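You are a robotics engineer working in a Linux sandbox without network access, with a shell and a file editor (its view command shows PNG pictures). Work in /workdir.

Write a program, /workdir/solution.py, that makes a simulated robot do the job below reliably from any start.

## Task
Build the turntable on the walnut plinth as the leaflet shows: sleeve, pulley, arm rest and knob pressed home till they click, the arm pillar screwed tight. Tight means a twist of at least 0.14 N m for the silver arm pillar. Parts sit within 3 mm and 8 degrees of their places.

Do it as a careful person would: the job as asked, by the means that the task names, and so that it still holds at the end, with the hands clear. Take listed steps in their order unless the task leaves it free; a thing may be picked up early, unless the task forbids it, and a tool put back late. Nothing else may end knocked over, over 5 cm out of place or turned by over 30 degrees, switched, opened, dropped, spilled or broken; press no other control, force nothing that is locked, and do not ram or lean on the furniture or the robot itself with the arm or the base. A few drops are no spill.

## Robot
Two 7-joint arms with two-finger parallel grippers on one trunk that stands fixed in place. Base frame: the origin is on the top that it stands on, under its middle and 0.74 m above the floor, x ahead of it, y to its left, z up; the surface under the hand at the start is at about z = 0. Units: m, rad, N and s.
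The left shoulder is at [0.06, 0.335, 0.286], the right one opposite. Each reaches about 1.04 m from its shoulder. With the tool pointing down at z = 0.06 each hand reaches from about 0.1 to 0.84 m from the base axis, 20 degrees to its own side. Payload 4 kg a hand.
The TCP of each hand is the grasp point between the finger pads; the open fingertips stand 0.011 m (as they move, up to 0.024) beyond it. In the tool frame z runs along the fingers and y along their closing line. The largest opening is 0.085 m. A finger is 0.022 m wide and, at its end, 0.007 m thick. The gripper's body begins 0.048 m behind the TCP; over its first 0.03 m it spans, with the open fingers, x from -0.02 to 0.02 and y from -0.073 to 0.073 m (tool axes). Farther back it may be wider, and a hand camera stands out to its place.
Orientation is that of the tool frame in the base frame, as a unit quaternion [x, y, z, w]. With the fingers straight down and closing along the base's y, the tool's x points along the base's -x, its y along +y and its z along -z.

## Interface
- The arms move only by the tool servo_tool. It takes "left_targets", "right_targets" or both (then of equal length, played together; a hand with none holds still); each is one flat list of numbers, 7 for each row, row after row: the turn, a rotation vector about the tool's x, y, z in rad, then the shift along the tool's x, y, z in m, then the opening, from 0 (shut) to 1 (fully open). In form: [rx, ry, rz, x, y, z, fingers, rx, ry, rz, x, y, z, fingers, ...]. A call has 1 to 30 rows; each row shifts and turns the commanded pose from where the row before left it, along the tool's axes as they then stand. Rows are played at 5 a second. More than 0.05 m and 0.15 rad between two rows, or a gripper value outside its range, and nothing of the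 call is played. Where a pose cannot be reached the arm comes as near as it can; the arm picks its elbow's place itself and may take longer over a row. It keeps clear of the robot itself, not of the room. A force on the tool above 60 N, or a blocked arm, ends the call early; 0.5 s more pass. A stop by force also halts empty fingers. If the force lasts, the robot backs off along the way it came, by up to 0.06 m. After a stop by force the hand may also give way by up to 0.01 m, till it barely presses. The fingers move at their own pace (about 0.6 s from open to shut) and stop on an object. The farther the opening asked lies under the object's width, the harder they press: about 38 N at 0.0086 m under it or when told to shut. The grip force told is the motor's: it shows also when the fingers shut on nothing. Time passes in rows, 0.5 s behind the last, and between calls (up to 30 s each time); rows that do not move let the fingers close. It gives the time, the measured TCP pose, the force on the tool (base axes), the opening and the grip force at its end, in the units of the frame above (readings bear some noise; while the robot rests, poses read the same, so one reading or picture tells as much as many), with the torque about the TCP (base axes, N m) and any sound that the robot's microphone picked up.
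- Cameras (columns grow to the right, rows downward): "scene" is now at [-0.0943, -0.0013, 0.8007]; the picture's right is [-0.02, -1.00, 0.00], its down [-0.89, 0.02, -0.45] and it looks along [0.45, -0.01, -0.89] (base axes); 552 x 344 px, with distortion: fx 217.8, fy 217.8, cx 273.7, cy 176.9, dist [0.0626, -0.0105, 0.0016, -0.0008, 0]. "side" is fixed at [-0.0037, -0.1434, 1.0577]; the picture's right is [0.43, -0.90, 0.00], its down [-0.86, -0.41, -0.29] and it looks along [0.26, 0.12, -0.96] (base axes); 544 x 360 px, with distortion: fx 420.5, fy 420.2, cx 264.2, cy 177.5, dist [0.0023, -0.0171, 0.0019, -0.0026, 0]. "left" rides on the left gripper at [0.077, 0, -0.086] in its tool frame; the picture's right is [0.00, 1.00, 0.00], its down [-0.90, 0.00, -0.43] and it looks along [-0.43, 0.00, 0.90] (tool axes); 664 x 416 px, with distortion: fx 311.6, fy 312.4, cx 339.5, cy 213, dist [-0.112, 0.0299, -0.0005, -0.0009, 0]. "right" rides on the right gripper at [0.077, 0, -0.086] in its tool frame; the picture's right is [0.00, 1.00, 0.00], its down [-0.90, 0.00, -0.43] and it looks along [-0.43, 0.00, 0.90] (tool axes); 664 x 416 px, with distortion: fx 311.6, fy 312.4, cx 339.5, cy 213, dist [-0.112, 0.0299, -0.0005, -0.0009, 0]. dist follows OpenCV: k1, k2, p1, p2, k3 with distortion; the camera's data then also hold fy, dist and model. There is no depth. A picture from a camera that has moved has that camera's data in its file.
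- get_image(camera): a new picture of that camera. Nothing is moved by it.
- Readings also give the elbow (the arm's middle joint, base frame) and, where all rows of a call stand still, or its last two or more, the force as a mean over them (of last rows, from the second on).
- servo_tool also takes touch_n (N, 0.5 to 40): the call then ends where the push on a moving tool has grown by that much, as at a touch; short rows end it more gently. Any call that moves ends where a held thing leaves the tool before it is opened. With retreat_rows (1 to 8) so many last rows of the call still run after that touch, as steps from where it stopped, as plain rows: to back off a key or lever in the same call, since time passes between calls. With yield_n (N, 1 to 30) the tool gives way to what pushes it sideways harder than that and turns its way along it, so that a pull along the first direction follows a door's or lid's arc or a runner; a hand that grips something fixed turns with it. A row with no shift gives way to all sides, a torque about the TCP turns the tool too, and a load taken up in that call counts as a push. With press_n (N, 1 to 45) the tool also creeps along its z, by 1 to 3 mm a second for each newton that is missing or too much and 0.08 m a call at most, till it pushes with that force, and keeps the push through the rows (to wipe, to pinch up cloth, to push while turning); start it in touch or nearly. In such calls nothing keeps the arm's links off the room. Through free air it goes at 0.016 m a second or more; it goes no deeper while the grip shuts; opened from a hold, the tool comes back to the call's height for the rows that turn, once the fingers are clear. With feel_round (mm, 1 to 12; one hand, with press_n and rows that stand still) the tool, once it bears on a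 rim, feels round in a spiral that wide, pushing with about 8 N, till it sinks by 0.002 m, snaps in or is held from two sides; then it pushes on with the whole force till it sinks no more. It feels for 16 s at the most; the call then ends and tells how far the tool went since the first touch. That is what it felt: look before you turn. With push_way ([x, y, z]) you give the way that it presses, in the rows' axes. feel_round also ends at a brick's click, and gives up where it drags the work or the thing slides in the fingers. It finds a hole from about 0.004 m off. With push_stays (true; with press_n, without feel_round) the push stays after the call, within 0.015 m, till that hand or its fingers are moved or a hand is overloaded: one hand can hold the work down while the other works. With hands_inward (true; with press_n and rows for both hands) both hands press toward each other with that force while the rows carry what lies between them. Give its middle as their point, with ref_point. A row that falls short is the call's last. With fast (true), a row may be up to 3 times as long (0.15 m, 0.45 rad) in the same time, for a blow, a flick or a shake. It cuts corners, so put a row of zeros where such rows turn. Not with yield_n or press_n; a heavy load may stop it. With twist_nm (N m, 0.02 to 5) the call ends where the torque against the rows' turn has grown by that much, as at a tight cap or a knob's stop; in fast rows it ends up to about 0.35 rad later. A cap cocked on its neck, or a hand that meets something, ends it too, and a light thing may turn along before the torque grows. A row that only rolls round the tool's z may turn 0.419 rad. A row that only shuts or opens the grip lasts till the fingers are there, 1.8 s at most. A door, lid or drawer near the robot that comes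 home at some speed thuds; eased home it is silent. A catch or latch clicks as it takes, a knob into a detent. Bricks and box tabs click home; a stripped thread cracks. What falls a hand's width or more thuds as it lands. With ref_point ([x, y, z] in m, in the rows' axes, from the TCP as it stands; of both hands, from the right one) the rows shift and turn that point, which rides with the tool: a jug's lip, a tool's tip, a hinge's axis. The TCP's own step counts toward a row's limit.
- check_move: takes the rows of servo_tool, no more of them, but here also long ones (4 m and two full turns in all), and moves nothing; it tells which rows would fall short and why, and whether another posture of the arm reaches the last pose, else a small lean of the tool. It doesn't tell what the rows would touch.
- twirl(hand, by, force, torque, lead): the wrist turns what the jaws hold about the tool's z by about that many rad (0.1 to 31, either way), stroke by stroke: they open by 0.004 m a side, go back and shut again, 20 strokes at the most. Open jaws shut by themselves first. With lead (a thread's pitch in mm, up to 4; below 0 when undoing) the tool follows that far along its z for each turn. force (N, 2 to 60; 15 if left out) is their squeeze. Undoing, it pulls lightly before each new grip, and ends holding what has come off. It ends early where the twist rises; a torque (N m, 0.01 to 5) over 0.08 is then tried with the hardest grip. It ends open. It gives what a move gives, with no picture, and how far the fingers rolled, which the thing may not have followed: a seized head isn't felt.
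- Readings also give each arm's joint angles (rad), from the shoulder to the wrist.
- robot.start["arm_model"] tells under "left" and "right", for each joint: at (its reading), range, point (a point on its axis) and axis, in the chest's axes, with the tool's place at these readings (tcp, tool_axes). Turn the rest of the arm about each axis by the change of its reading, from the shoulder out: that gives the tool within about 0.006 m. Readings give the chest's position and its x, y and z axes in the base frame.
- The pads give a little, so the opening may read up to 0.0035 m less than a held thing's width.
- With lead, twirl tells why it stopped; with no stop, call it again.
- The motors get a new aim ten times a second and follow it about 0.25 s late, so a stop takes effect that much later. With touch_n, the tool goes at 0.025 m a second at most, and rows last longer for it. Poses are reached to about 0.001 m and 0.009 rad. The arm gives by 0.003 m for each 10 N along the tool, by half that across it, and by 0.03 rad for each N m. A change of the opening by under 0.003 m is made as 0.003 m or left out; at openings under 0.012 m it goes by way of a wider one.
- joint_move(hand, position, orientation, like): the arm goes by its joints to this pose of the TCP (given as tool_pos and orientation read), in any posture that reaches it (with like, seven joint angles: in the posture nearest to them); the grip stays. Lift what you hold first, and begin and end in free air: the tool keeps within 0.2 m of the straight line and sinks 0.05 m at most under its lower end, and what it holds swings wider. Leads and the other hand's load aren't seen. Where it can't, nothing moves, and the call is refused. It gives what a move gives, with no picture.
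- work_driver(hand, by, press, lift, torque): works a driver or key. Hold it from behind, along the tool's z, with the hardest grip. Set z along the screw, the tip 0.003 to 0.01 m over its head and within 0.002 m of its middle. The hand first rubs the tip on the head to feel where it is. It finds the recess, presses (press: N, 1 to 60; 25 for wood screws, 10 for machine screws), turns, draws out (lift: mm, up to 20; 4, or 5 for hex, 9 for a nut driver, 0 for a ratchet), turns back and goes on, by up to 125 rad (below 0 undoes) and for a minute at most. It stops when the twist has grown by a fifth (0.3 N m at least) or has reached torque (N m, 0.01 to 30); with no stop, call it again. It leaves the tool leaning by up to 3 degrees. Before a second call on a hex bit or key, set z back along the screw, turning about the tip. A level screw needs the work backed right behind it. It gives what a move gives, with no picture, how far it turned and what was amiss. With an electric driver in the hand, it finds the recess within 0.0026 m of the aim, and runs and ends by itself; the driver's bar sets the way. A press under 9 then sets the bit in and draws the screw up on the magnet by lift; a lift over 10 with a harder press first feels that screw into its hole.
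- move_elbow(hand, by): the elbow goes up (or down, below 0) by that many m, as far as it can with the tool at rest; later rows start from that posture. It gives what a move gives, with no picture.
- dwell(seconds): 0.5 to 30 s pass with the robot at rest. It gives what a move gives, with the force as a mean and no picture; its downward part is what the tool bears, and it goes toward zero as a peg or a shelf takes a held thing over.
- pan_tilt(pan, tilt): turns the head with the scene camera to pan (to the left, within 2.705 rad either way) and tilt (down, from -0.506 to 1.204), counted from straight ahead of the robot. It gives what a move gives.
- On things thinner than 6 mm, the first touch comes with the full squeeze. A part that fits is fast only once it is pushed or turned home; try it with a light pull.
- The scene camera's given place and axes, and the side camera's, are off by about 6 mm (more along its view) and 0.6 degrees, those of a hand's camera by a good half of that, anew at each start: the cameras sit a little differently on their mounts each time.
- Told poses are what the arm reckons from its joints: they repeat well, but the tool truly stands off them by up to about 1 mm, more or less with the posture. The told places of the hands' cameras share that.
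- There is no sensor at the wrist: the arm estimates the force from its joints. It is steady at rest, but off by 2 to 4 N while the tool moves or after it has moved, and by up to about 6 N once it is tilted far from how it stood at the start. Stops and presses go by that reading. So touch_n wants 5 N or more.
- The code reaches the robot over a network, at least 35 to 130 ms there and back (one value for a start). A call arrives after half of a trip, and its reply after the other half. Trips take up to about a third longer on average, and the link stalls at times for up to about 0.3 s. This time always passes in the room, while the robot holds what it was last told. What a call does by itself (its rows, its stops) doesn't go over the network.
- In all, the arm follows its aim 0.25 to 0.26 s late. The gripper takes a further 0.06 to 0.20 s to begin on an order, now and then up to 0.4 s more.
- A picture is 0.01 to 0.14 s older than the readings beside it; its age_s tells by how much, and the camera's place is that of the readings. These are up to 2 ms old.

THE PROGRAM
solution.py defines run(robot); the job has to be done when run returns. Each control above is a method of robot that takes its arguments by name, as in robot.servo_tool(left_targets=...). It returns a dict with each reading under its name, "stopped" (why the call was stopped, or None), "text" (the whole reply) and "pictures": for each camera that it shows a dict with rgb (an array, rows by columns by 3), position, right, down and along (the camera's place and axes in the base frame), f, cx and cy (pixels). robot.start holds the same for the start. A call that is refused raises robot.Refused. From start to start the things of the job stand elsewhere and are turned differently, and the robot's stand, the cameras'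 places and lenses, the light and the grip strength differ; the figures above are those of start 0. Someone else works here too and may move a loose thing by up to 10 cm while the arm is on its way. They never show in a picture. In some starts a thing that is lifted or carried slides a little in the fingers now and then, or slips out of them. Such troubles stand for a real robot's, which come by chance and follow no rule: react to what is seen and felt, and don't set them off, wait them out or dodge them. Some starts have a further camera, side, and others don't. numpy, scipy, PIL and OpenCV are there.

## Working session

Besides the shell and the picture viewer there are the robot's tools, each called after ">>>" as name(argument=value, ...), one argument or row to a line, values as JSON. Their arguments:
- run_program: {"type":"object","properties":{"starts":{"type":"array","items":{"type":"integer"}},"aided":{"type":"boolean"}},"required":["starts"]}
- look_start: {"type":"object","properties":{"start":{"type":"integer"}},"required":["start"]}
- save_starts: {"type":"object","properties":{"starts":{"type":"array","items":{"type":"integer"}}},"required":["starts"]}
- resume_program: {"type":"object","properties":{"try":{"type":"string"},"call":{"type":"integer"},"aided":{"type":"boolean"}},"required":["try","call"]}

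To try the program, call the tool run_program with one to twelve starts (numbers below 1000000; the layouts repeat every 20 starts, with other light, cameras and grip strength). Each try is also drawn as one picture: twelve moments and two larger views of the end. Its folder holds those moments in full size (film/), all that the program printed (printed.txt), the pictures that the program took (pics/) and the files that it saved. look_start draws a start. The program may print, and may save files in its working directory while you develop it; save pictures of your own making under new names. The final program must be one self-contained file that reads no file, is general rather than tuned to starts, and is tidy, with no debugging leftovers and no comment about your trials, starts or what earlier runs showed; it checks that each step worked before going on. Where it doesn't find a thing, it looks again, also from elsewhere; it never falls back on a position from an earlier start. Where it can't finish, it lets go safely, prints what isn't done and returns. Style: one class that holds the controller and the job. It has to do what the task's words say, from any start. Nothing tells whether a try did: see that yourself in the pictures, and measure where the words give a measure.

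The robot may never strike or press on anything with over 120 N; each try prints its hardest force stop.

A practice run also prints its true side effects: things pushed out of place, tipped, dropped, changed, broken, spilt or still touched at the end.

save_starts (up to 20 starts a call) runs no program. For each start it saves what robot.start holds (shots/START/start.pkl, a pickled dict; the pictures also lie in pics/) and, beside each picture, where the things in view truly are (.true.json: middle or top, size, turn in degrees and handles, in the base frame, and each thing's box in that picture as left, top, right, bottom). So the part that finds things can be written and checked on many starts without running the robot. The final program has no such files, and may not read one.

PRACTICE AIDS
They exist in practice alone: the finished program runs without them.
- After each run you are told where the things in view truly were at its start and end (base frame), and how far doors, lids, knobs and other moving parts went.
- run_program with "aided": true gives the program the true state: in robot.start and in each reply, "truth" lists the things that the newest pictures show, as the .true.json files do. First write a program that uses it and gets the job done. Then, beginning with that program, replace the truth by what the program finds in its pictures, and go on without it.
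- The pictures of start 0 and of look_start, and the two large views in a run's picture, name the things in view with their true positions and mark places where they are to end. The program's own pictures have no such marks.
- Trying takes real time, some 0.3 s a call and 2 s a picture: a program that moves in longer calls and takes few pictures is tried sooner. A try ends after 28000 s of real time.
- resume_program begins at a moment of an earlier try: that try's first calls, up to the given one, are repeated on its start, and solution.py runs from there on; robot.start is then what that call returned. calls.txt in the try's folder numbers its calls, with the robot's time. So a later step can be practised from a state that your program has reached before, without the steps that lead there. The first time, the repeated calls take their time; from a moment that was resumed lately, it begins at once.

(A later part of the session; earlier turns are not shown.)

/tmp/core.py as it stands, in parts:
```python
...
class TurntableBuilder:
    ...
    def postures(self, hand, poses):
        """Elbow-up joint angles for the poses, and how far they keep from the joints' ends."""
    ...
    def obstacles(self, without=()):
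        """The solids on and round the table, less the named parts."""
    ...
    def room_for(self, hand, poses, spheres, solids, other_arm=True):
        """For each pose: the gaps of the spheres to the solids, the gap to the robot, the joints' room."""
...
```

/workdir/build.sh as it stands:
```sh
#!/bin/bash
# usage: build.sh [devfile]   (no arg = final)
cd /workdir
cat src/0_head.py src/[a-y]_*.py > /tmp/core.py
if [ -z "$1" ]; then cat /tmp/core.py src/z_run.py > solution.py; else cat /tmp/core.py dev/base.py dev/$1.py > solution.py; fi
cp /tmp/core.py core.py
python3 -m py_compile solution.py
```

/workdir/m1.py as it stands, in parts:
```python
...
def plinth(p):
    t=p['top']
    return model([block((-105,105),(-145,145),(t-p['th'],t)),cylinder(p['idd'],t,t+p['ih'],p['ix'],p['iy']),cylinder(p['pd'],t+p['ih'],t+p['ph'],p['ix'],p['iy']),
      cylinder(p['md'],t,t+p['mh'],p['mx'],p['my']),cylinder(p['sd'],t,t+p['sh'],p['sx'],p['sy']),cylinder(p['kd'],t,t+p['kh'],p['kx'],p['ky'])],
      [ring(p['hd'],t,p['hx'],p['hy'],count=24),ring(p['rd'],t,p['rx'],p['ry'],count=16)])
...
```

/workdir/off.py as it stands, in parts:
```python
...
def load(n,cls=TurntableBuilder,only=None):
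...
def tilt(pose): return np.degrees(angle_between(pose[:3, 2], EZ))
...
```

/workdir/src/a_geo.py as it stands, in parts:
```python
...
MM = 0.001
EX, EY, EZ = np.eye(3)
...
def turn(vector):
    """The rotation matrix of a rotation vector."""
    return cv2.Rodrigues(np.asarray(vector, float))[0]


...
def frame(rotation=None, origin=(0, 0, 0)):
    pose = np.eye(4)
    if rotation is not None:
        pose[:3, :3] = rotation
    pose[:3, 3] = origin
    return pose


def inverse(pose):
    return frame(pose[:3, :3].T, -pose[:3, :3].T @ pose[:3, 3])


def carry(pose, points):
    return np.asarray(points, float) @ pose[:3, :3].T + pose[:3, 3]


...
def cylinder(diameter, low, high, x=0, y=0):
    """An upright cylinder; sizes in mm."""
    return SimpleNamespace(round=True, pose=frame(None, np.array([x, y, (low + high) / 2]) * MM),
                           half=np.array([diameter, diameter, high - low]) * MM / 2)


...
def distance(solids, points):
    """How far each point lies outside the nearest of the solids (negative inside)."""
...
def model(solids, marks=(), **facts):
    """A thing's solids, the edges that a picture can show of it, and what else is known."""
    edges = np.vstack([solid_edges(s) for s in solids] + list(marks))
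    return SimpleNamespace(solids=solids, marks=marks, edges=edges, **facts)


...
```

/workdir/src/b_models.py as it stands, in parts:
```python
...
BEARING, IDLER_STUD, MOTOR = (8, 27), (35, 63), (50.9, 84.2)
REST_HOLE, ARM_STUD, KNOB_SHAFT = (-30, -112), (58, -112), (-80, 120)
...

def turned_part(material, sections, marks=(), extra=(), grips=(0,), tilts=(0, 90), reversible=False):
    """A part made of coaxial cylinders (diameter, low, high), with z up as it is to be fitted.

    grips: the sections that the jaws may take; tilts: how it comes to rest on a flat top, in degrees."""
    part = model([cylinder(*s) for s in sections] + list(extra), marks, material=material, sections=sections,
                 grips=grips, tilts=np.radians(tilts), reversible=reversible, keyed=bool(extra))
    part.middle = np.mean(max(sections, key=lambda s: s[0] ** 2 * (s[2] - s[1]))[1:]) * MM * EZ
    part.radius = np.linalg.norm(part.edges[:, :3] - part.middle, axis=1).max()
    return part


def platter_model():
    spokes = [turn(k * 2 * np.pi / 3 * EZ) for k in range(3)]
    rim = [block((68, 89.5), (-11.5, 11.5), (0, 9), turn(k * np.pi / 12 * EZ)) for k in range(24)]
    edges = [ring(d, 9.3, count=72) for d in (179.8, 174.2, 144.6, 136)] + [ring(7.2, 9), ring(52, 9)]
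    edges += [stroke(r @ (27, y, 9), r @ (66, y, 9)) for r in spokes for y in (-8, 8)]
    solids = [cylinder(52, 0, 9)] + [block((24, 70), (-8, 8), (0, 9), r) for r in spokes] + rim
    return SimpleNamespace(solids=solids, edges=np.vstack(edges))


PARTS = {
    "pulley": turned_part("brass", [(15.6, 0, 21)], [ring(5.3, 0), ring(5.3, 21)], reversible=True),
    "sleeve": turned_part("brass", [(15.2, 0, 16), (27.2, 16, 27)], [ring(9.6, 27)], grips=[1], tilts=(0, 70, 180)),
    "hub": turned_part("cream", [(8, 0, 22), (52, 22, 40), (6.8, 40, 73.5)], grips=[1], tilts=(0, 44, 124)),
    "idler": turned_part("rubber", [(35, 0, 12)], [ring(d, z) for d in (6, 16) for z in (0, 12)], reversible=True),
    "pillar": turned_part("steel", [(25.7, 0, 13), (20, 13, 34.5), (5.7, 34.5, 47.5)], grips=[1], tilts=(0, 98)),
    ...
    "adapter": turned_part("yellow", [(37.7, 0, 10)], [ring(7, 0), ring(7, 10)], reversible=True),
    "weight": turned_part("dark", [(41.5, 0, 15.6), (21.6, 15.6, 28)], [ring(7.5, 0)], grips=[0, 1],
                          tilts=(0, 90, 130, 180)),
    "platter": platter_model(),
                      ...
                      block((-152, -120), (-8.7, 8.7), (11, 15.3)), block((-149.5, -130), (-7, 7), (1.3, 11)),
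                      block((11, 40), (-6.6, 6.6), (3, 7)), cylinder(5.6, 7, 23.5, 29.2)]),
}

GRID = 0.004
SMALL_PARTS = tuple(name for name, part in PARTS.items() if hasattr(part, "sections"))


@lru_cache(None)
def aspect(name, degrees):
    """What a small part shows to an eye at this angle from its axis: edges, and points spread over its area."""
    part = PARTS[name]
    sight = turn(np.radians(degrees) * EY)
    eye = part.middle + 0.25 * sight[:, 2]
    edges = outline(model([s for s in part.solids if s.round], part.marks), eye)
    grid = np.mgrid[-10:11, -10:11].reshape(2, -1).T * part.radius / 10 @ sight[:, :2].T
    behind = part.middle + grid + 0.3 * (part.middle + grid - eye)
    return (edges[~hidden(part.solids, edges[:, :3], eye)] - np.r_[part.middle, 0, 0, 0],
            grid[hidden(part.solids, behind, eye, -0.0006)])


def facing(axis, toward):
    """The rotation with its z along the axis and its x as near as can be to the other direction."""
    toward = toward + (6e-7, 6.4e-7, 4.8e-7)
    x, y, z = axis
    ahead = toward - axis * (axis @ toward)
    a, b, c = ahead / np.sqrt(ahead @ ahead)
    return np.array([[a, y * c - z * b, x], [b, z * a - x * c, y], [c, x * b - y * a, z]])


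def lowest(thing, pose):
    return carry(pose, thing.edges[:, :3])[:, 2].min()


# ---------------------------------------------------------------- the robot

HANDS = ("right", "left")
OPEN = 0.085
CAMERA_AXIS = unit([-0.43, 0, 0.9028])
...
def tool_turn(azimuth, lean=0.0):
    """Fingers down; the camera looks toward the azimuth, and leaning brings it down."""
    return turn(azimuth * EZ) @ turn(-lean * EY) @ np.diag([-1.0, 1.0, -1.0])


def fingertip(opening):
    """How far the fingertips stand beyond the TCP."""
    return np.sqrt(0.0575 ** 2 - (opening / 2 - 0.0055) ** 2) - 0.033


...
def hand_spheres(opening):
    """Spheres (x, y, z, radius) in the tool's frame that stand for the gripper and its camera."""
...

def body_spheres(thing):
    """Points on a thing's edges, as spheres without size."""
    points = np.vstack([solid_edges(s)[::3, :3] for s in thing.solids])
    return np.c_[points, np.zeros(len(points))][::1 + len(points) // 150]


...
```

```bash
cd /workdir; cat src/e_find.py; cat t1.py t2.py vz.py
```

```text
    # ------------------------------------------------------------ telling how a small part lies

    def ground(self, points):
        """The height of the table, the board or the plinth under each point."""
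        x, y = np.abs(carry(inverse(self.board), points) - BOARD.solids[0].pose[:3, 3]).T[:2]
        u, v = np.abs(carry(inverse(self.plinth), points)).T[:2]
        board, deck = BOARD.solids[0].half - MM, DECK.solids[0].half - MM
        return np.select([(u < deck[0]) & (v < deck[1]), (x < board[0]) & (y < board[1])], [PLINTH_TOP, BOARD_TOP]).T * MM

    def window(self, view, material, centre, cell, half):
        """A view's edges and material round a point, square on to the line of sight, in cells of that size."""
        camera = self.camera(view)
        far = np.linalg.norm(centre - camera[:3, 3])
        sight = swing(EZ, (centre - camera[:3, 3]) / far)
        fine = int(np.clip(np.ceil(cell * view.lens.fx / far), 1, 5))
        size = (2 * half + 1) * fine
        grid = (np.mgrid[:size, :size][::-1].transpose(1, 2, 0) - (size - 1) / 2) * cell / fine
        pixels = project(view.lens, carry(inverse(camera), centre + grid @ sight[:, :2].T))
        layers = np.dstack([edge_field(sample(view.image, pixels)), sample(view.materials[material], pixels) - 0.45])
        layers = cv2.GaussianBlur((layers * in_picture(view.lens, pixels)[..., None]).astype(np.float32), (0, 0), 0.6 * fine)
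        return cv2.resize(layers, (2 * half + 1,) * 2, interpolation=cv2.INTER_AREA), sight, far

    def guesses(self, name, centre, views, radius, axes, cell, count):
        """The likeliest poses of a small part, with one of these axes and its middle within that radius of a point."""
        part = PARTS[name]
        slack, half = int(np.ceil(radius / cell)), int(1.25 * part.radius / cell) + 1
        shifts = np.mgrid[-slack:slack + 1, -slack:slack + 1, -slack:slack + 1].reshape(3, -1).T
        shifts = shifts[np.linalg.norm(shifts, axis=1) <= slack + 0.5]
        score = np.zeros((len(axes), len(shifts)), np.float32)
        for view in views:
            layers, sight, far = self.window(view, part.material, centre, cell, half + slack)
            windows = np.ascontiguousarray(sliding_window_view(layers, (2 * slack + 1,) * 2, (0, 1)))
            columns, rows = (np.clip(np.round(shifts @ sight[:, :2]).astype(int), -slack, slack) + slack).T
            for k, axis in enumerate(axes @ sight):
                edges, area = aspect(name, 3 * round(np.degrees(np.arccos(np.clip(-axis[2], -1, 1))) / 3))
                rotation = facing(axis, -EZ)
                points, along = np.vstack([edges[:, :3], area]) @ rotation.T, edges[:, 3:] @ rotation[:2].T
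                u, v = np.clip(np.round(points[:, :2] * far / (far + points[:, 2:]) / cell).astype(int) + half, 0, 2 * half).T
                length = np.hypot(*along.T)
                weights = np.zeros((len(points), 3), np.float32)
                weights[:len(edges), :2] = -doubled(along) / (length[:, None] + 1e-6) / np.sqrt(length.sum())
                weights[len(edges):, 2] = 0.2 / np.sqrt(len(area))
                score[k] += np.tensordot(weights, windows[v, u], 2)[rows, columns] / len(views)
        depth = np.min([(z * MM - part.middle[2]) * axes[:, 2] - diameter * MM / 2 * np.hypot(*axes.T[:2])
                        for diameter, *ends in part.sections for z in ends], 0)
        ground = self.ground(centre + part.radius * np.array([0 * EZ, EX, -EX, EY, -EY]))
        bottom = centre[2] + shifts[:, 2] * cell + depth[:, None]
        score -= 2 * ramp(ground.min() - bottom, cell, 3 * cell) + 0.5 * ramp(bottom - ground.max(), 2 * cell, 4 * cell)
        poses = []
        while len(poses) < count:
            k, at = np.unravel_index(score.argmax(), score.shape)
            rotation = swing(EZ, axes[k])
            poses.append(frame(rotation, centre + shifts[at] * cell - rotation @ part.middle))
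            score[np.ix_(axes @ axes[k] > np.cos(4.5 * cell / part.radius),
                         np.linalg.norm(shifts - shifts[at], axis=1) < 3.2)] = -np.inf
        return poses

    def edge_match(self, thing, pose, views, screens=()):
        """How well the pictures bear out each visible edge point of a thing, from 0 to 1."""
        matches = [np.zeros(0)]
        for view in views:
            camera = self.camera(view)
            edges = self.seen_edges(view, camera, thing, pose, screens)
            if len(edges):
                pixels, normals = edge_pixels(view.lens, inverse(camera) @ pose, edges)
                offset, contrast = find_edges(view.image, pixels, normals, 2)
                agreement = (sample(view.field, pixels) * doubled(normals)).sum(-1)
                matches.append(np.maximum(agreement, 0) * np.exp(-(offset / 0.9) ** 2) * (contrast > 0))
        return np.concatenate(matches)

    def likeness(self, name, pose, views, screens=()):
        """How much the pictures look like the part in this pose: about 1 for a clear match, 0 for none."""
        part = PARTS[name]
        middle, shares = carry(pose, part.middle), []
        for view in views:
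            camera = self.camera(view)
            toward = unit(camera[:3, 3] - middle)
            area = aspect(name, 3 * round(np.degrees(angle_between(toward, pose[:3, 2])) / 3))[1]
            area = middle + area @ facing(pose[:3, 2], toward).T
            pixels = project(view.lens, carry(inverse(camera), area))
            seen = in_picture(view.lens, pixels) & ~hidden(screens, area + 0.5 * part.radius * toward, camera[:3, 3])
            shares.append(sample(view.materials[part.material], pixels[seen]))
        shares, matches = np.concatenate(shares), self.edge_match(part, pose, views, screens)
        if len(matches) < 20 or len(shares) < 20:
            return 0.0
        points = carry(pose, part.edges[:, :3])
        sunk = (self.ground(points) - points[:, 2]).max()
        self.parts_of = (matches.mean(), shares.mean(), sunk, len(matches))
        return float((matches.mean() - 0.15) / 0.4 * (0.3 + 0.7 * ramp(shares.mean(), 0.1, 0.7))
                     - 0.6 * ramp(sunk, 0.002, 0.009) - 0.3 * ramp(-sunk, 0.002, 0.008))

    def freedoms(self, name, pose, shift, tip):
        """A small part's freedoms, as steps of its pose: shifts, tips about its middle and, if it tells, its spin."""
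        part = PARTS[name]
        turns = pose[:3, :3] * (tip, tip, 2 * tip * part.keyed)
        return np.block([[shift * np.eye(3), np.cross(pose[:3, :3] @ part.middle, turns.T).T], [np.zeros((3, 3)), turns]])

    def settle(self, name, pose, views, screens=(), reaches=(4, 3, 2, 2)):
        """Fit a small part's pose to the pictures, from a rough one; tells the pose and its likeness."""
        part = PARTS[name]
        pose = self.refine(part, pose, views, self.freedoms(name, pose, 0.002, 0.1), reaches, screens)[0]
        if part.keyed:
            pose = max((pose @ frame(turn(k * np.pi / 10 * EZ)) for k in range(10)),
                       key=lambda p: (self.edge_match(part, p, views, screens) - 0.2).sum())
            pose = self.refine(part, pose, views, self.freedoms(name, pose, 0.002, 0.1), (3, 2, 2), screens)[0]
        return pose, self.likeness(name, pose, views, screens)

    def lay_flat(self, name, pose, likeness, views, screens=()):
        """Prefer the pose in which the part would rest on a flat top, if the pictures bear it out."""
        part = PARTS[name]
        tilt = angle_between(pose[:3, 2], EZ)
        tilts = np.r_[part.tilts, np.pi - part.tilts] if part.reversible else part.tilts
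        resting = tilts[np.abs(tilts - tilt).argmin()]
        if abs(resting - tilt) > 0.2:
            return pose, likeness
        rotation = turn((resting - tilt) * unit(np.cross(EZ, pose[:3, 2]))) @ pose[:3, :3]
        flat = frame(rotation, carry(pose, part.middle) - rotation @ part.middle)
        gaps = np.array([0, BOARD_TOP, PLINTH_TOP]) * MM - lowest(part, flat)
        if np.abs(gaps).min() > 0.004:
            return pose, likeness
        flat = shifted(flat, gaps[np.abs(gaps).argmin()] * EZ)
        spread = np.diag([0.002, 0.002, 0, 0, 0, 0.1 * (0 < resting < np.pi)])
        spread[:3, 5] = np.cross(rotation @ part.middle, spread[3:, 5])
        spread[3:, 2] = 0.2 * part.keyed * flat[:3, 2]
        flat = self.refine(part, flat, views, spread, (3, 2, 2), screens)[0]
        flat_likeness = self.likeness(name, flat, views, screens)
        enough = 0.6 if gaps[np.abs(gaps).argmin()] > 0.001 else 0.85
        return (flat, max(likeness, flat_likeness)) if flat_likeness > enough * likeness else (pose, likeness)

    def recognise(self, name, centre, views, radius, screens=()):
        """The best pose of a small part near a point, and its likeness."""
        part = PARTS[name]
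        axes = directions(220)
        poses = self.guesses(name, centre, views, radius, axes[axes[:, 2] > (-0.05 if part.reversible else -2)],
                             part.radius / 13, 4)
        if part.radius > 0.025:
            axes = directions(2400)
            axes = axes[np.abs(axes @ np.array([pose[:3, 2] for pose in poses[:2]]).T).max(1) > 0.955]
            poses += self.guesses(name, carry(poses[0], part.middle), views, 0.01, axes, 0.0012, 8)
        fits = sorted((self.settle(name, pose, views, screens) for pose in poses), key=lambda fit: -fit[1])[:2]
        if not part.reversible:
            flip = frame(turn(np.pi * EX), 2 * part.middle)
            fits += [self.settle(name, pose @ flip, views, screens) for pose, _ in fits]
        return max((self.lay_flat(name, *fit, views, screens) for fit in fits), key=lambda fit: fit[1])

    # ------------------------------------------------------------ finding the parts

    def screens(self, without=()):
        """What may hide a part."""
        solids = MAST + self.column("left") + self.column("right") + placed(PLINTH.solids, self.plinth)
        solids += placed(LEAFLET.solids, self.leaflet) + placed(BOARD.solids[1:4], self.board)
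        for name, pose in self.where.items():
            if name not in without:
                solids += placed(PARTS[name].solids if name != "platter" else [cylinder(180, 0, 9)], pose)
        return solids

    def shows(self, view, points, screens, border=6):
        """The pixels of the points in a view, and whether it shows them."""
        camera = self.camera(view)
        local = carry(inverse(camera), points)
        pixels = project(view.lens, local)
        seen = in_picture(view.lens, pixels, border) & (local[:, 2] > 0.05) & (np.linalg.norm(local, axis=1) < 0.55)
        seen[seen] = ~hidden(placed(finger_solids(view.opening), view.tool) + screens, points[seen], camera[:3, 3], 0.001)
        return pixels, seen

    def best_views(self, views, point, screens, most=4):
        """The few views that show a point from nearest by and from the most different sides."""
        around = point + 0.012 * np.array([EX, -EX, EY, -EY]) + 0.008 * EZ
        views = [view for view in views if self.shows(view, around, screens)[1].sum() >= 3]
        rays, chosen = np.array([self.camera(view)[:3, 3] - point for view in views]), []
        while len(chosen) < min(most, len(views)):
            cost = np.linalg.norm(rays, axis=1) + 0.1 * sum(np.exp(12 * (unit(rays) @ unit(rays[k]) - 1)) for k in chosen)
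            cost[chosen] = np.inf
            chosen.append(int(cost.argmin()))
        return [views[k] for k in chosen]

    def feet(self):
        """A grid of points on the table and what stands on it."""
        xs, ys = np.arange(-0.40, 0.37, GRID), np.arange(-0.67, 0.67, GRID)
        feet = carry(self.board, np.stack(np.meshgrid(xs, ys, 0, indexing="ij"), -1).reshape(-1, 3))
        return np.c_[feet[:, :2], self.ground(feet)].reshape(len(xs), len(ys), 3)

    def chart(self, views, heights):
        """A grid over the table at these heights, and how much each node looks like each material in the views."""
        feet = self.feet()
        shape, feet = (len(heights), *feet.shape[:2]), feet.reshape(-1, 3)
        nodes = feet + np.multiply.outer(heights, EZ)[:, None]
        names, screens = list(views[0].materials), self.screens(self.where)
        count, total, squares = np.zeros(len(feet)), *np.zeros((2, len(names), len(heights), len(feet)), np.float32)
        for view in views:
            seen = self.shows(view, feet + 0.012 * EZ, screens)[1]
            pixels = project(view.lens, carry(inverse(self.camera(view)), nodes[:, seen]))
            values = np.array([sample(view.materials[name], pixels) for name in names])
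            count[seen] += 1
            total[..., seen] += values
            squares[..., seen] += values ** 2
        mean = total / np.maximum(count, 1)
        sure = (mean - 0.6 * np.sqrt(np.maximum(squares / np.maximum(count, 1) - mean ** 2, 0))) * (count >= 2)
        return nodes.reshape(*shape, 3), dict(zip(names, np.maximum(sure, 0).astype(np.float32).reshape(-1, *shape)))

    def spots(self, name, nodes, chart, count):
        """The places where the chart shows a blob of a part's material and size, with their strengths."""
        part = PARTS[name]
        width = max(s[0] for s in part.sections) * MM / GRID
        blobs = np.array([cv2.GaussianBlur(level, (0, 0), 0.25 * width) - 0.8 * cv2.GaussianBlur(level, (0, 0), 0.5 * width + 3)
                          for level in chart[part.material]])
        rows, columns = np.nonzero(blobs.max(0) > 0.05)
        points, strength = nodes[blobs.argmax(0)[rows, columns], rows, columns], blobs.max(0)[rows, columns]
        strength *= ramp(distance(self.screens([name]), points), 0.001, 0.008)
        strength *= 0.4 + 0.6 * ramp(distance(self.clutter, points), -0.006, 0.006)
        strength *= distance(self.clutter, points) > -0.012
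        spots = []
        while len(spots) < count and strength.max(initial=0) > 0:
            spots.append((points[strength.argmax()], strength.max()))
            strength[np.linalg.norm((points - spots[-1][0])[:, :2], axis=1) < 0.6 * part.radius + 0.006] = 0
        return spots

    def find_cloth(self, views):
        """Stand cylinders over the garment on the table: the space that every view shows as part of it."""
        masks = []
        for view in views:
            yellow = cv2.morphologyEx((view.materials["yellow"] > 0.5).astype(np.uint8), cv2.MORPH_OPEN, np.ones((5, 5)))
            mask = np.zeros(yellow.shape, np.float32)
            for contour in cv2.findContours(yellow, cv2.RETR_EXTERNAL, cv2.CHAIN_APPROX_SIMPLE)[0]:
                cv2.drawContours(mask, [contour], 0, 1, cv2.FILLED)
            masks.append(np.maximum(mask, view.materials["rubber"] * cv2.dilate(mask, np.ones((31, 31)))))
        feet = self.feet()
        screens, self.clutter, below = self.screens(self.where), [], True
        for height in np.arange(0.01, 0.1, 0.02):
            nodes = (feet + height * EZ).reshape(-1, 3)
            inside, outside = np.zeros((2, len(nodes)))
            for view, mask in zip(views, masks):
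                pixels, seen = self.shows(view, nodes, screens)
                inside[seen] += sample(mask, pixels[seen]) > 0.5
                outside[seen] += sample(mask, pixels[seen]) <= 0.5
            full = ((inside > 0) & (outside <= 0.2 * inside)).reshape(feet.shape[:2]) & below
            depth = cv2.distanceTransform(cv2.morphologyEx(full.astype(np.uint8), cv2.MORPH_CLOSE, np.ones((3, 3))), cv2.DIST_L2, 5)
            if below is True:
                labels = cv2.connectedComponents((depth > 2.5).astype(np.uint8))[1]
                depth *= np.isin(labels, labels[depth > 7.5]) & (labels > 0)
            left, below = depth > 2.5, np.zeros_like(full)
            for _ in range(8):
                at = np.unravel_index((depth * left).argmax(), depth.shape)
                if not left[at]:
                    break
                self.clutter.append(cylinder(2 * depth[at] * GRID / MM, 0, height / MM + 10, *feet[at][:2] / MM))
                gap = np.linalg.norm(feet - feet[at], axis=-1) / GRID
                left &= gap + 0.6 * depth > depth[at] + 1
                below |= gap < depth[at]
from off import *
import sys
ims=[]; t0=time.time(); rng=np.random.default_rng(0); fits={}; L={n:[] for n in SMALL_PARTS}
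for s in (31,32,33,34,35,36,37,38,39,29,22,24):
    b,V=load((8,s),only=lambda i,s:s['tag'] in PARTS)
    for n in SMALL_PARTS:
        vs=[v for v in V if v and v.tag==n]
        if not vs: ims.append(np.zeros((150,150,3),np.uint8)); continue
        v=vs[0]; T=v.truth[n]; c=np.array(T['centre'])
        p,l=b.recognise(n,c+unit(rng.normal(size=3))*0.004,vs,0.012); fits[s,n]=p; b.likeness(n,p,vs); L[n].append((l,*b.parts_of[:2]))
        e=(bmid(n,p)-c)*1e3; dt=tilt(p)-T['tilt']
        if PARTS[n].reversible: dt=min(abs(dt),abs(180-tilt(p)-T['tilt']))
        if np.abs(e).max()>1.5 or abs(dt)>3: print(s,n,e,round(tilt(p)),T['tilt'],round(l,2),np.array(b.parts_of))
        w=max(v.truth[n]['size'])*0.7*312/np.linalg.norm(c-b.camera(v)[:3,3])+6
        ims.append(cv2.resize(overlay(b,v,[(PARTS[n],p)],75/w,c,w,text=f"{s} {l:.2f}"),(150,150)))
for n in L: print(n,*np.sort(L[n],0).T[:,[0,1,5,-1]])
cv2.imwrite('v/a.png',grid(ims,10)); print(time.time()-t0); pickle.dump(fits,open('fits008.pkl','wb'))
from off import *
R=[(7,s) for s in (21,23,25,26,27,28,30)]+[(6,20)]+[(8,s) for s in (31,32,33,34,35,36,37,38,39,29,22,24)]
t0=time.time(); ims=[]
for r in R:
    b,V=load(r,only=lambda i,s:s['tag'] in('cal','survey')); V=[v for v in V if v]; T=V[-1].truth
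    b.where={'tonearm':b.plinth@frame(None,(0.058,-0.195,0.021)),'platter':b.plinth@frame(None,(-0.012,0.3,0.017))}
    b.find_cloth(V)
    nodes,ch=b.chart(V,np.array([0.006,0.014,0.022,0.031,0.04]))
    out=[]
    for n in SMALL_PARTS:
        sp=b.spots(n,nodes,ch,25); c=np.array(T[n]['centre'])
        d=np.array([np.linalg.norm((p-c)[:2]) for p,_ in sp]); k=int(np.argmax(d<0.022)) if d.min()<0.022 else d.argmin()
        out.append(f"{n[:3]} {k}:{d[k]*1e3:.0f},{(sp[k][0]-c)[2]*1e3:.0f}")
    print(r[1],len(b.clutter),round(max([2*c.half[2] for c in b.clutter]+[0]),2),' '.join(out))
    if r[1] in (37,22,34):
        cl=np.max([(distance(b.clutter,b.feet()+h*EZ)<0)*(h+0.02)*8 for h in np.arange(0.005,0.11,0.01)],0)
        ch['cl']=cl[None]
        ims.append(np.vstack([np.dstack([ch[a].max(0)[:,:230],ch[c].max(0)[:,:230],ch[d].max(0)[:,:230]]) for a,c,d in(('cl','cream','yellow'),('steel','steel','steel'))]))
cv2.imwrite('v/a.png',cv2.resize(np.hstack(ims)*255,None,fx=2,fy=2).astype(np.uint8)); print(time.time()-t0)
import pickle,cv2,numpy as np
def proj(p,X):
    X=np.atleast_2d(X)-np.array(p['position'])
    x=X@np.array(p['right']);y=X@np.array(p['down']);z=X@np.array(p['along'])
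    x=x/z;y=y/z;r=x*x+y*y;k1,k2,p1,p2,k3=p['dist']
    d=1+k1*r+k2*r*r+k3*r**3
    return np.c_[p['f']*(x*d+2*p1*x*y+p2*(r+2*x*x))+p['cx'],p['fy']*(y*d+p1*(r+2*y*y)+2*p2*x*y)+p['cy']]
def ray(p,uv):
    K=np.array([[p['f'],0,p['cx']],[0,p['fy'],p['cy']],[0,0,1]])
    q=cv2.undistortPoints(np.array(uv,float).reshape(-1,1,2),K,np.array(p['dist'],float)).reshape(-1,2)
    d=q[:,:1]*p['right']+q[:,1:]*p['down']+p['along']
    return d/np.linalg.norm(d,axis=1,keepdims=True)
def gam(a): return np.clip((a/255.)**0.7*280,0,255).astype(np.uint8)
def crop(p,X,w=60,k=3,h=None):
    h=h or w
    u,v=proj(p,X)[0]
    M=np.array([[-1/k,0,u+w],[0,-1/k,v+h]])
    return gam(cv2.warpAffine(p['rgb'][...,::-1],M,(int(2*w*k),int(2*h*k)),flags=cv2.INTER_CUBIC|cv2.WARP_INVERSE_MAP))
def grid(ims,n):
    ims=list(ims)
    while len(ims)%n: ims.append(np.zeros_like(ims[0]))
    return np.vstack([np.hstack(ims[i:i+n]) for i in range(0,len(ims),n)])
```

>>> look_start(
  start=0,
)

```text
time_s: 0.0
left_tool_pos: [0.4283, 0.1684, 0.2887]
left_orientation: [0.0, 1.0, 0.0, 0.0]
left_contact_force: [0.0, 0.0, 0.0]
left_wrist_torque: [0.0, 0.0, 0.0]
left_grip_width: 0.0852
left_finger_force: 0.0
left_joint angles: [0.016, 0.29, -0.52, 1.62, 0.148, 1.272, 2.578]
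left_elbow: [0.177, 0.3338, 0.6901]
right_tool_pos: [0.4953, -0.2236, 0.305]
right_orientation: [0.0, 1.0, 0.0, 0.001]
right_contact_force: [0.0, 0.0, 0.0]
right_wrist_torque: [0.0, 0.0, 0.0]
right_grip_width: 0.0852
right_finger_force: 0.1
right_joint angles: [-0.37, 0.515, -0.997, 1.424, 0.429, 1.433, 2.519]
right_elbow: [0.2459, -0.4111, 0.655]
chest position: [0.0001, -0.0, 0.2859]
chest axes: [[1.0, 0.0, 0.0], [0.0, 1.0, 0.0], [0.0, 0.0, 1.0]]
head pan, tilt: [-0.019, 1.1]
pictures: runs/009_start0/pics/000_scene.png, runs/009_start0/pics/000_right.png, runs/009_start0/pics/000_left.png, runs/009_start0/pics/000_side.png
```

```bash
cd /workdir; ls v runs runs/008_start31; python3 -c "
import json
d=json.load(open('shots/0/pics/000_scene.true.json')) if __import__('os').path.exists('shots/0/pics/000_scene.true.json') else None
import glob; print(glob.glob('shots/0/*'),glob.glob('shots/0/pics/*'))
for t in (d if isinstance(d,list) else d.get('things',d)): print(t)
" | cut -c1-400
```

```text
runs:
002_start0
003_start0
004_start16
005_start0
006_start20
007_start21
007_start22
007_start23
007_start24
007_start25
007_start26
007_start27
007_start28
007_start29
007_start30
008_start22
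008_start24
008_start29
008_start31
008_start32
008_start33
008_start34
008_start35
008_start36
008_start37
008_start38
008_start39
009_start0

runs/008_start31:
calls.txt
dump.pkl
film
film.png
log.txt
pics
printed.txt
solution.py

v:
a.png
b.png
c.png
sc0.png
sc1.png
sc2.png
['shots/0/start.pkl', 'shots/0/pics'] ['shots/0/pics/000_scene.png', 'shots/0/pics/000_left.json', 'shots/0/pics/000_left.png', 'shots/0/pics/000_side.true.json', 'shots/0/pics/000_scene.json', 'shots/0/pics/000_scene.true.json', 'shots/0/pics/000_right.true.json', 'shots/0/pics/000_right.png', 'shots/0/pics/000_left.true.json', 'shots/0/pics/000_side.json', 'shots/0/pics/000_right.json', 'shots/0
{'name': 'walnut plinth', 'centre': [0.347, 0.08, 0.042], 'size': [0.29, 0.21, 0.066], 'yaw': -90.0, 'tilt': 0, 'foot_top_z': [0.009, 0.075], 'box': [212, 143, 290, 192]}
{'name': 'rubber idler wheel', 'centre': [0.363, -0.302, 0.015], 'size': [0.035, 0.035, 0.012], 'yaw': -78.0, 'tilt': 0, 'foot_top_z': [0.009, 0.021], 'box': [341, 161, 351, 170]}
{'name': 'brass counterweight', 'centre': [0.086, -0.139, 0.006], 'size': [0.026, 0.025, 0.012], 'yaw': -73.0, 'tilt': 0, 'foot_top_z': [0.0, 0.012], 'box': [308, 230, 316, 238]}
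{'name': 'yellow singles adapter', 'centre': [0.422, -0.188, 0.014], 'size': [0.038, 0.036, 0.01], 'yaw': -131.0, 'tilt': 0, 'foot_top_z': [0.009, 0.019], 'box': [312, 149, 321, 158]}
{'name': 'black record weight', 'centre': [0.546, -0.18, 0.014], 'size': [0.042, 0.04, 0.028], 'yaw': -45.0, 'tilt': 0, 'foot_top_z': [0.0, 0.028], 'box': [307, 127, 317, 136]}
{'name': 'cream drive hub', 'centre': [0.46, -0.289, 0.046], 'size': [0.052, 0.052, 0.074], 'yaw': -136.0, 'tilt': 0, 'foot_top_z': [0.009, 0.083], 'box': [334, 135, 347, 148]}
{'name': 'spoked platter', 'centre': [0.335, 0.38, 0.022], 'size': [0.18, 0.177, 0.01], 'yaw': -90.0, 'tilt': 0, 'foot_top_z': [0.017, 0.027], 'box': [152, 152, 201, 193]}
{'name': 'tonearm', 'centre': [0.349, -0.115, 0.033], 'size': [0.024, 0.192, 0.024], 'yaw': -90.0, 'tilt': 0, 'foot_top_z': [0.021, 0.045], 'box': [297, 147, 305, 189]}
{'name': 'brass bearing sleeve', 'centre': [0.178, 0.029, 0.014], 'size': [0.028, 0.027, 0.027], 'yaw': 92.0, 'tilt': 0, 'foot_top_z': [0.0, 0.027], 'box': [261, 204, 269, 212]}
{'name': 'brass motor pulley', 'centre': [0.273, -0.292, 0.017], 'size': [0.016, 0.015, 0.021], 'yaw': -88.0, 'tilt': 90, 'foot_top_z': [0.009, 0.024], 'box': [344, 181, 350, 188]}
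{'name': 'black arm rest', 'centre': [0.239, -0.376, 0.008], 'size': [0.018, 0.016, 0.062], 'yaw': 38.0, 'tilt': 90, 'foot_top_z': [0.0, 0.016], 'box': [364, 187, 378, 199]}
{'name': 'teal speed knob', 'centre': [0.146, -0.106, 0.009], 'size': [0.024, 0.024, 0.018], 'yaw': -118.0, 'tilt': 0, 'foot_top_z': [0.0, 0.018], 'box': [298, 214, 305, 221]}
{'name': 'silver arm pillar', 'centre': [0.3, -0.24, 0.033], 'size': [0.026, 0.025, 0.048], 'yaw': -90.0, 'tilt': 0, 'foot_top_z': [0.009, 0.057], 'box': [329, 173, 337, 183]}
{'name': 'turntable leaflet', 'centre': [0.613, 0.087, 0.133], 'size': [0.42, 0.193, 0.265], 'yaw': -92.0, 'tilt': 0, 'foot_top_z': [0.0, 0.265], 'box': [195, 59, 305, 138]}
{'name': 'turntable project board', 'centre': [0.335, 0.08, 0.017], 'size': [0.84, 0.28, 0.033], 'yaw': -90.0, 'tilt': 0, 'foot_top_z': [0.0, 0.033], 'box': [139, 143, 363, 207]}
{'name': 'yellow t-shirt', 'centre': [0.384, -0.45, 0.035], 'corners': [[0.396, -0.357, 0.007], [0.275, -0.382, 0.004], [0.395, -0.562, 0.011], [0.486, -0.514, 0.008]], 'top_z': 0.127, 'own_corners': [[0.303, -0.445, 0.002], [0.379, -0.427, 0.001], [0.4, -0.548, 0.001], [0.323, -0.377, 0.003]], 'lies_open': 0.17, 'neck': [0.476, -0.503, 0.002], 'box': [357, 135, 408, 186]}
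```

View /workdir/runs/009_start0/pics/000_side.png

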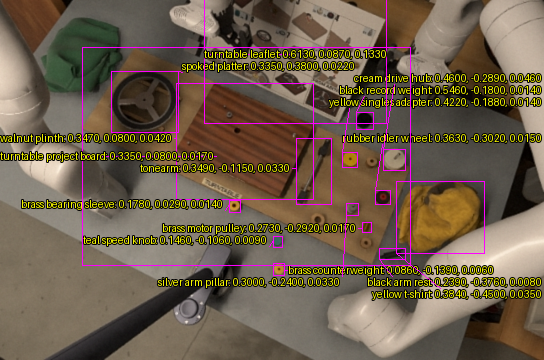

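View /workdir/runs/009_start0/pics/000_scene.png

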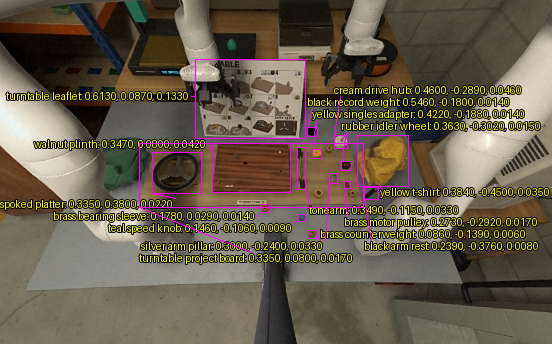

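```bash
cd /workdir; python3 - <<'E'
import re
s=open('src/b_models.py').read()
s=s.replace('''def turned_part(material, sections, marks=(), extra=(), grips=(0,), tilts=(0, 90), reversible=False):
    """A part made of coaxial cylinders (diameter, low, high), with z up as it is to be fitted.

    grips: the sections that the jaws may take; tilts: how it comes to rest on a flat top, in degrees."""
    part = model([cylinder(*s) for s in sections] + list(extra), marks, material=material, sections=sections,
                 grips=grips, tilts=np.radians(tilts), reversible=reversible, keyed=bool(extra))
''','''def turned_part(material, sections, marks=(), extra=(), grip=0, tilts=(0, 90), reversible=False):
    """A part made of coaxial cylinders (diameter, low, high), with z up as it is to be fitted.

    grip: the section that the jaws take; tilts: how it comes to rest on a flat top, in degrees."""
    part = model([cylinder(*s) for s in sections] + list(extra), marks, material=material, sections=sections,
                 grip=sections[grip], tilts=np.radians(tilts), reversible=reversible, keyed=bool(extra),
                 spins=np.arange(24) * np.pi / 12)
''')
s=s.replace("grips=[1]","grip=1").replace(" grips=[0, 1],\n                          tilts"," tilts")
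s=s.replace("return SimpleNamespace(solids=solids, edges=np.vstack(edges))","return SimpleNamespace(solids=solids, edges=np.vstack(edges), grip=(52, 0, 9), middle=0.0045 * EZ, radius=0.09,\n                           reversible=False, keyed=True, tilts=np.zeros(1), spins=np.arange(3) * 2 * np.pi / 3)")
s=s.replace("cylinder(5.6, 7, 23.5, 29.2)]),","cylinder(5.6, 7, 23.5, 29.2)],\n                     grip=(23.6, 0, 19), middle=np.array([-0.056, 0, 0.012]), radius=0.097, reversible=False, keyed=True,\n                     tilts=np.zeros(1), spins=np.zeros(1)),")
s=s.replace('''GRID = 0.004
''','''
def fitting(name, place, seat, entry, fastening=None, on=None):
    """Where a part goes: the heights of its foot when it is home and when it meets its pin or hole."""
    return name, SimpleNamespace(seat=np.array([*place, seat]) * MM, depth=(entry - seat) * MM, fastening=fastening, on=on)


# In the leaflet's order.
STEPS = dict([fitting("pulley", MOTOR, 51, 63, "click"), fitting("sleeve", BEARING, 35, 51, "click"),
              fitting("hub", BEARING, 40, 62, on="sleeve"), fitting("idler", IDLER_STUD, 62, 75),
              fitting("pillar", ARM_STUD, 51, 63, "thread"), fitting("knob", KNOB_SHAFT, 51, 64, "click"),
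              fitting("rest", REST_HOLE, 39.4, 51, "click"), fitting("platter", BEARING, 80, 113.5, on="hub"),
              fitting("tonearm", ARM_STUD, 85.5, 98.5, on="pillar"),
              fitting("counterweight", (ARM_STUD[0] + 29.2, ARM_STUD[1]), 92.5, 109, on="tonearm"),
              fitting("adapter", BEARING, 89, 113.5, on="platter"), fitting("weight", BEARING, 99, 113.5, on="adapter")])

GRID = 0.004
''')
s=s.replace('''def body_spheres(thing):''','''@lru_cache(None)
def holds(name):
    """Ways to take a part: the tool's poses in the part's frame, how they lean, and how firmly they hold."""
    part = PARTS[name]
    width, low, high = np.array(part.grip) * MM
    tip, spheres = fingertip(width), hand_spheres(width + 0.004)
    if name == "platter":
        ways = [(azimuth, 0, 0.0065, 0.001) for azimuth in (0, np.pi)]
    elif name == "tonearm":
        ways = [(azimuth, lean, 0, 0.004) for azimuth in (0, np.pi) for lean in (0, -0.25, 0.25)]
    else:
        leans = np.radians([0, 15, -15, 30, -30, 38, -38, 45, -45, 52, -52, 60, -60, -68, -75])
        ways = [(0, lean, ahead * np.sign(lean), z) for lean in leans
                for ahead in ((0,) if abs(lean) < 0.3 else (-0.002, 0.001, 0.004))
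                for z in np.arange(low - 0.002, high - 0.003, 0.002 if high - low < 0.025 else 0.005)]
    found = []
    for azimuth, lean, ahead, z in ways:
        rotation = tool_turn(azimuth, lean)
        tool = frame(rotation, (ahead, 0, z) - tip * rotation[:, 2])
        line = carry(inverse(tool), np.linspace(low, high, 41)[:, None] * EZ)
        contact = (high - low) * np.mean((np.abs(line[:, 0]) < 0.01) & (np.abs(line[:, 2] - tip + 0.018) < 0.017))
        if contact > 0.0045 and (distance(part.solids, carry(tool, spheres[:, :3])) - spheres[:, 3]).min() > 0.0004:
            found.append((tool, lean, -0.008 / min(contact, 0.014) - 0.6 * abs(lean)))
    return SimpleNamespace(**dict(zip(("tools", "leans", "merits"), map(np.array, zip(*found)))))


def body_spheres(thing):''')
open('src/b_models.py','w').write(s)
E
cat > src/f_plan.py <<'E'

    # ------------------------------------------------------------ planning a carry

    def seat(self, name):
        """The pose in which a part is home."""
        return self.plinth @ frame(None, STEPS[name].seat)

    def rate(self, hand, name, pose, chosen, lift):
        """The tool's poses for the chosen holds on a part at each of its spins, and how well the hand fits there."""
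        part = PARTS[name]
        spins = np.array([pose @ frame(turn(spin * EZ)) for spin in part.spins])
        tools = spins[None] @ holds(name).tools[chosen][:, None]
        flat, raised = tools.reshape(-1, 4, 4), tools.reshape(-1, 4, 4) + np.outer(np.r_[EZ, 0], (0, 0, 0, lift))
        merit = np.full(len(flat), -np.inf)
        room = np.minimum(self.postures(hand, flat)[1], self.postures(hand, raised)[1])
        width = part.grip[0] * MM
        spheres = np.vstack([hand_spheres(width + PLAY), hand_spheres(width)[:14], hand_spheres(width)[59:73]])
        needed = 0.001 + 0.06 * (fingertip(width) - spheres[:, 2])
        open_to = np.nonzero((room > 0.06) & (flat[:, 2, 2] < -0.2) & (np.abs(flat[:, 2, 1]) < 0.45))[0]
        heights = flat[open_to, 2, :3] @ spheres[:, :3].T + flat[open_to, 2, 3:] - spheres[:, 3]
        open_to = open_to[(heights - needed).min(1, initial=1) > 0]
        if len(open_to):
            gaps, gap, _ = self.room_for(hand, flat[open_to], spheres, self.obstacles([name]), False)
            margin = np.minimum((gaps / needed).min(1), gap / 0.012)
            merit[open_to] = np.where(margin < 1, -np.inf, -1.2 / np.clip(margin, 1, 3) - 0.15 / np.minimum(room[open_to], 0.4)
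                                      - 2 * np.abs(flat[open_to, 2, 1]) - (1 + flat[open_to, 2, 2]))
        return tools, merit.reshape(tools.shape[:2])

    def carries(self, hand, name, start, end, upright=False, keyed=False):
        """Ways for a hand to carry a part from one pose to the other, the best first.

        upright: the tool's z has to run along the part's axis; keyed: the part's spin matters at the end."""
        part, ways = PARTS[name], holds(name)
        flip = frame(turn(np.pi * EX), 2 * part.middle)
        plans = []
        for pose in [start, start @ flip][:1 + part.reversible]:
            chosen = np.nonzero(np.abs(ways.leans) < (0.01 if upright else 2))[0]
            picks, pick_merit = self.rate(hand, name, pose, chosen, 0.05)
            able = np.isfinite(pick_merit).any(1)
            if not able.any():
                continue
            chosen, picks, pick_merit = chosen[able], picks[able], pick_merit[able]
            drops, drop_merit = self.rate(hand, name, end, chosen, 0.06)
            wrists = [self.postures(hand, tools.reshape(-1, 4, 4))[0][:, 6].reshape(tools.shape[:2]) for tools in (picks, drops)]
            merit = (ways.merits[chosen, None, None] + pick_merit[:, :, None] + drop_merit[:, None, :]
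                     - 0.03 * np.abs(wrists[0][:, :, None] - wrists[1][:, None, :]))
            if keyed:
                merit[:, np.abs(np.sin(part.spins[:, None] - part.spins)) > 0.01] = -np.inf
            for _ in range(6):
                h, i, j = np.unravel_index(merit.argmax(), merit.shape)
                if np.isfinite(merit[h, i, j]):
                    plans.append(SimpleNamespace(hand=hand, merit=merit[h, i, j], start=pose, pick=picks[h, i],
                                                 drop=drops[h, j], end=drops[h, j] @ inverse(picks[h, i]) @ pose))
                    alike = np.abs(ways.leans[chosen] - ways.leans[chosen[h]]) < 0.15
                    merit[alike, i] -= 0.3
                    merit[alike, :, j] -= 0.3
                    merit[alike, i, j] = -np.inf
        return sorted(plans, key=lambda plan: -plan.merit)
E
sed -i 's/^OPEN = 0.085$/OPEN, PLAY = 0.085, 0.009/' src/b_models.py
./build.sh survey; cat > t3.py <<'E'
from off import *
print(len(hand_spheres(0.02)), hand_spheres(0.02)[[0,13,14,57,58,59,60,72]]*1e3)
for n in PARTS: print(n,len(holds(n).tools),end='; ')
print()
fits=pickle.load(open('fits008.pkl','rb'))
for s in (31,32,33,34,35,36,37,38,39,29,22,24):
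    b,V=load((8,s),only=lambda i,s:False); b.clutter=b.clutter[:1] if s!=37 else []
    b.where={n:p for (k,n),p in fits.items() if k==s}
    b.where.update({'tonearm':b.plinth@frame(None,(0.058,-0.195,0.021)),'platter':b.plinth@frame(None,(-0.012,0.3,0.017))})
    out=[]; t0=time.time()
    for n in STEPS:
        if n in b.where:
            r=''
            for h in HANDS:
                P=b.carries(h,n,b.where[n],b.seat(n),upright=n=='pillar')
                r+=(f"{h[0]}{-P[0].merit:.1f}/{np.degrees(np.arcsin(-P[0].drop[2,0])):.0f}" if P else '')
            out.append(n[:3]+':'+(r or 'NONE(%d)'%tilt(b.where[n])))
        b.where[n]=b.seat(n)
    print(s,round(time.time()-t0),' '.join(out))
E
python3 t3.py
```

```text
122 [[-11.   -10.    24.32   0.  ]
 [ 11.   -17.5   24.32   0.  ]
 [-11.   -10.    20.32   0.  ]
 [-11.    17.5   24.32   0.  ]
 [ -7.33  10.    24.32   0.  ]
 [ -7.33  17.5   24.32   0.  ]
 [ -3.67  10.    24.32   0.  ]
 [-11.    10.    11.32   0.  ]]
pulley 357; sleeve 162; hub 292; idler 183; pillar 206; knob 292; rest 288; counterweight 183; adapter 146; weight 253; platter 2; tonearm 6; 
31 10 pul:NONE(90) sle:l4.2/15 hub:r3.1/-0l3.3/-15 idl:NONE(0) pil:l3.2/-0 kno:r3.7/30l3.4/15 res:NONE(89) pla:r3.9/-0 ton:r3.2/14l3.0/-0 cou:r4.3/15l3.5/-0 ada:r4.1/-0l3.6/-0 wei:r4.8/45l3.6/15
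32 11 pul:r6.2/-52 sle:r5.0/15l3.5/-0 hub:r3.2/-0l3.3/-15 idl:r4.0/-0l3.6/-0 pil:l3.0/-0 kno:r3.8/30l3.4/15 res:NONE(90) pla:r4.6/-0 ton:r3.2/14l3.0/-0 cou:r4.0/15l3.3/-0 ada:r3.6/-0 wei:r4.1/30l3.1/-0
33 11 pul:l7.2/-75 sle:r4.1/-0l3.7/-0 hub:r3.5/-15l3.6/30 idl:r3.3/-0l4.0/-15 pil:l3.0/-0 kno:r3.7/15l3.4/15 res:NONE(89) pla:r4.6/-0 ton:r3.2/14l3.0/-0 cou:r4.0/15l3.3/-0 ada:r3.6/-0 wei:r3.4/15l3.4/-15
34 8 pul:NONE(87) sle:l3.4/-0 hub:r3.1/-0l3.5/-15 idl:r4.7/30l4.8/38 pil:NONE(0) kno:r3.7/30l3.2/-0 res:NONE(90) pla:r3.9/-0 ton:r3.2/14l3.1/-0 cou:r4.9/38l3.8/15 ada:r4.7/15 wei:r3.7/15l3.9/-30
35 4 pul:NONE(90) sle:l3.5/-0 hub:NONE(124) idl:r4.3/15l4.6/30 pil:NONE(0) kno:r4.5/45l3.5/15 res:l4.9/45 pla:r3.9/-0 ton:r3.2/14l3.1/-0 cou:r4.0/15l4.0/-15 ada:r4.6/-15 wei:r4.3/38
36 4 pul:r6.4/-52 sle:NONE(180) hub:r3.7/15 idl:r3.8/-0 pil:r3.5/-0 kno:r4.4/45 res:NONE(90) pla:r4.1/-0l4.1/-0 ton:r3.2/14 cou:r4.0/15l5.0/-38 ada:r5.0/15 wei:r3.6/15
37 8 sle:l3.5/-0 hub:r3.0/-0l3.3/-15 idl:r4.1/15l3.9/-15 pil:l3.0/-0 kno:r3.8/30l3.4/15 res:l6.0/60 pla:r4.6/-0 ton:r3.2/14l3.0/-0 cou:r4.4/15l3.4/-0 wei:r4.7/45
38 11 pul:r5.9/45l5.2/45 sle:r4.2/15l3.9/-0 hub:r3.0/-0l3.2/15 idl:l4.2/-0 pil:r5.3/-0l3.0/-0 kno:r4.0/30l3.6/15 res:NONE(90) pla:NONE(0) ton:r3.1/-0l3.0/-0 cou:r3.8/-0l4.1/15 ada:r3.6/-0l3.6/-0 wei:r4.0/30l4.3/30
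39 5 pul:NONE(90) sle:r4.2/15l3.7/-0 hub:NONE(123) idl:r4.9/-15l5.3/-30 pil:r5.1/-0l3.0/-0 kno:r3.4/-0l4.0/15 res:NONE(101) pla:NONE(0) ton:r3.1/-0l3.0/-0 cou:r6.4/30l4.3/30 ada:NONE(1) wei:r4.7/45l3.6/15
29 10 pul:l8.3/-75 sle:r4.2/15l3.5/-0 hub:r3.1/-0l3.6/30 idl:r4.8/30l4.3/38 pil:r4.2/-0l3.1/-0 kno:r3.8/30l3.4/-0 res:r5.3/52l4.0/-30 pla:r3.9/-0 ton:r3.2/14l3.0/-0 cou:r4.7/30l3.6/-0 ada:NONE(0) wei:r4.0/30l4.0/-30
22 8 pul:l4.9/60 sle:NONE(70) hub:r3.0/-0l3.2/15 idl:r4.6/-15l3.6/-0 pil:r3.5/-0l3.0/-0 kno:r3.4/15l5.0/45 res:r6.4/-60 pla:l4.8/-0 ton:r3.0/-0l3.0/-0 cou:r3.6/-0l3.8/15 ada:l4.7/15 wei:r3.1/-0l3.2/-0
24 9 pul:NONE(90) sle:r4.4/15l3.5/-0 hub:r3.0/-0l3.2/15 idl:r4.4/15l4.0/15 pil:l3.0/-0 kno:r4.8/45l3.5/15 res:r6.1/-52l6.0/60 pla:r4.6/-0 ton:r3.2/14l3.0/-0 cou:r4.8/30l4.7/30 ada:r4.7/15 wei:r3.4/15l3.9/30
```

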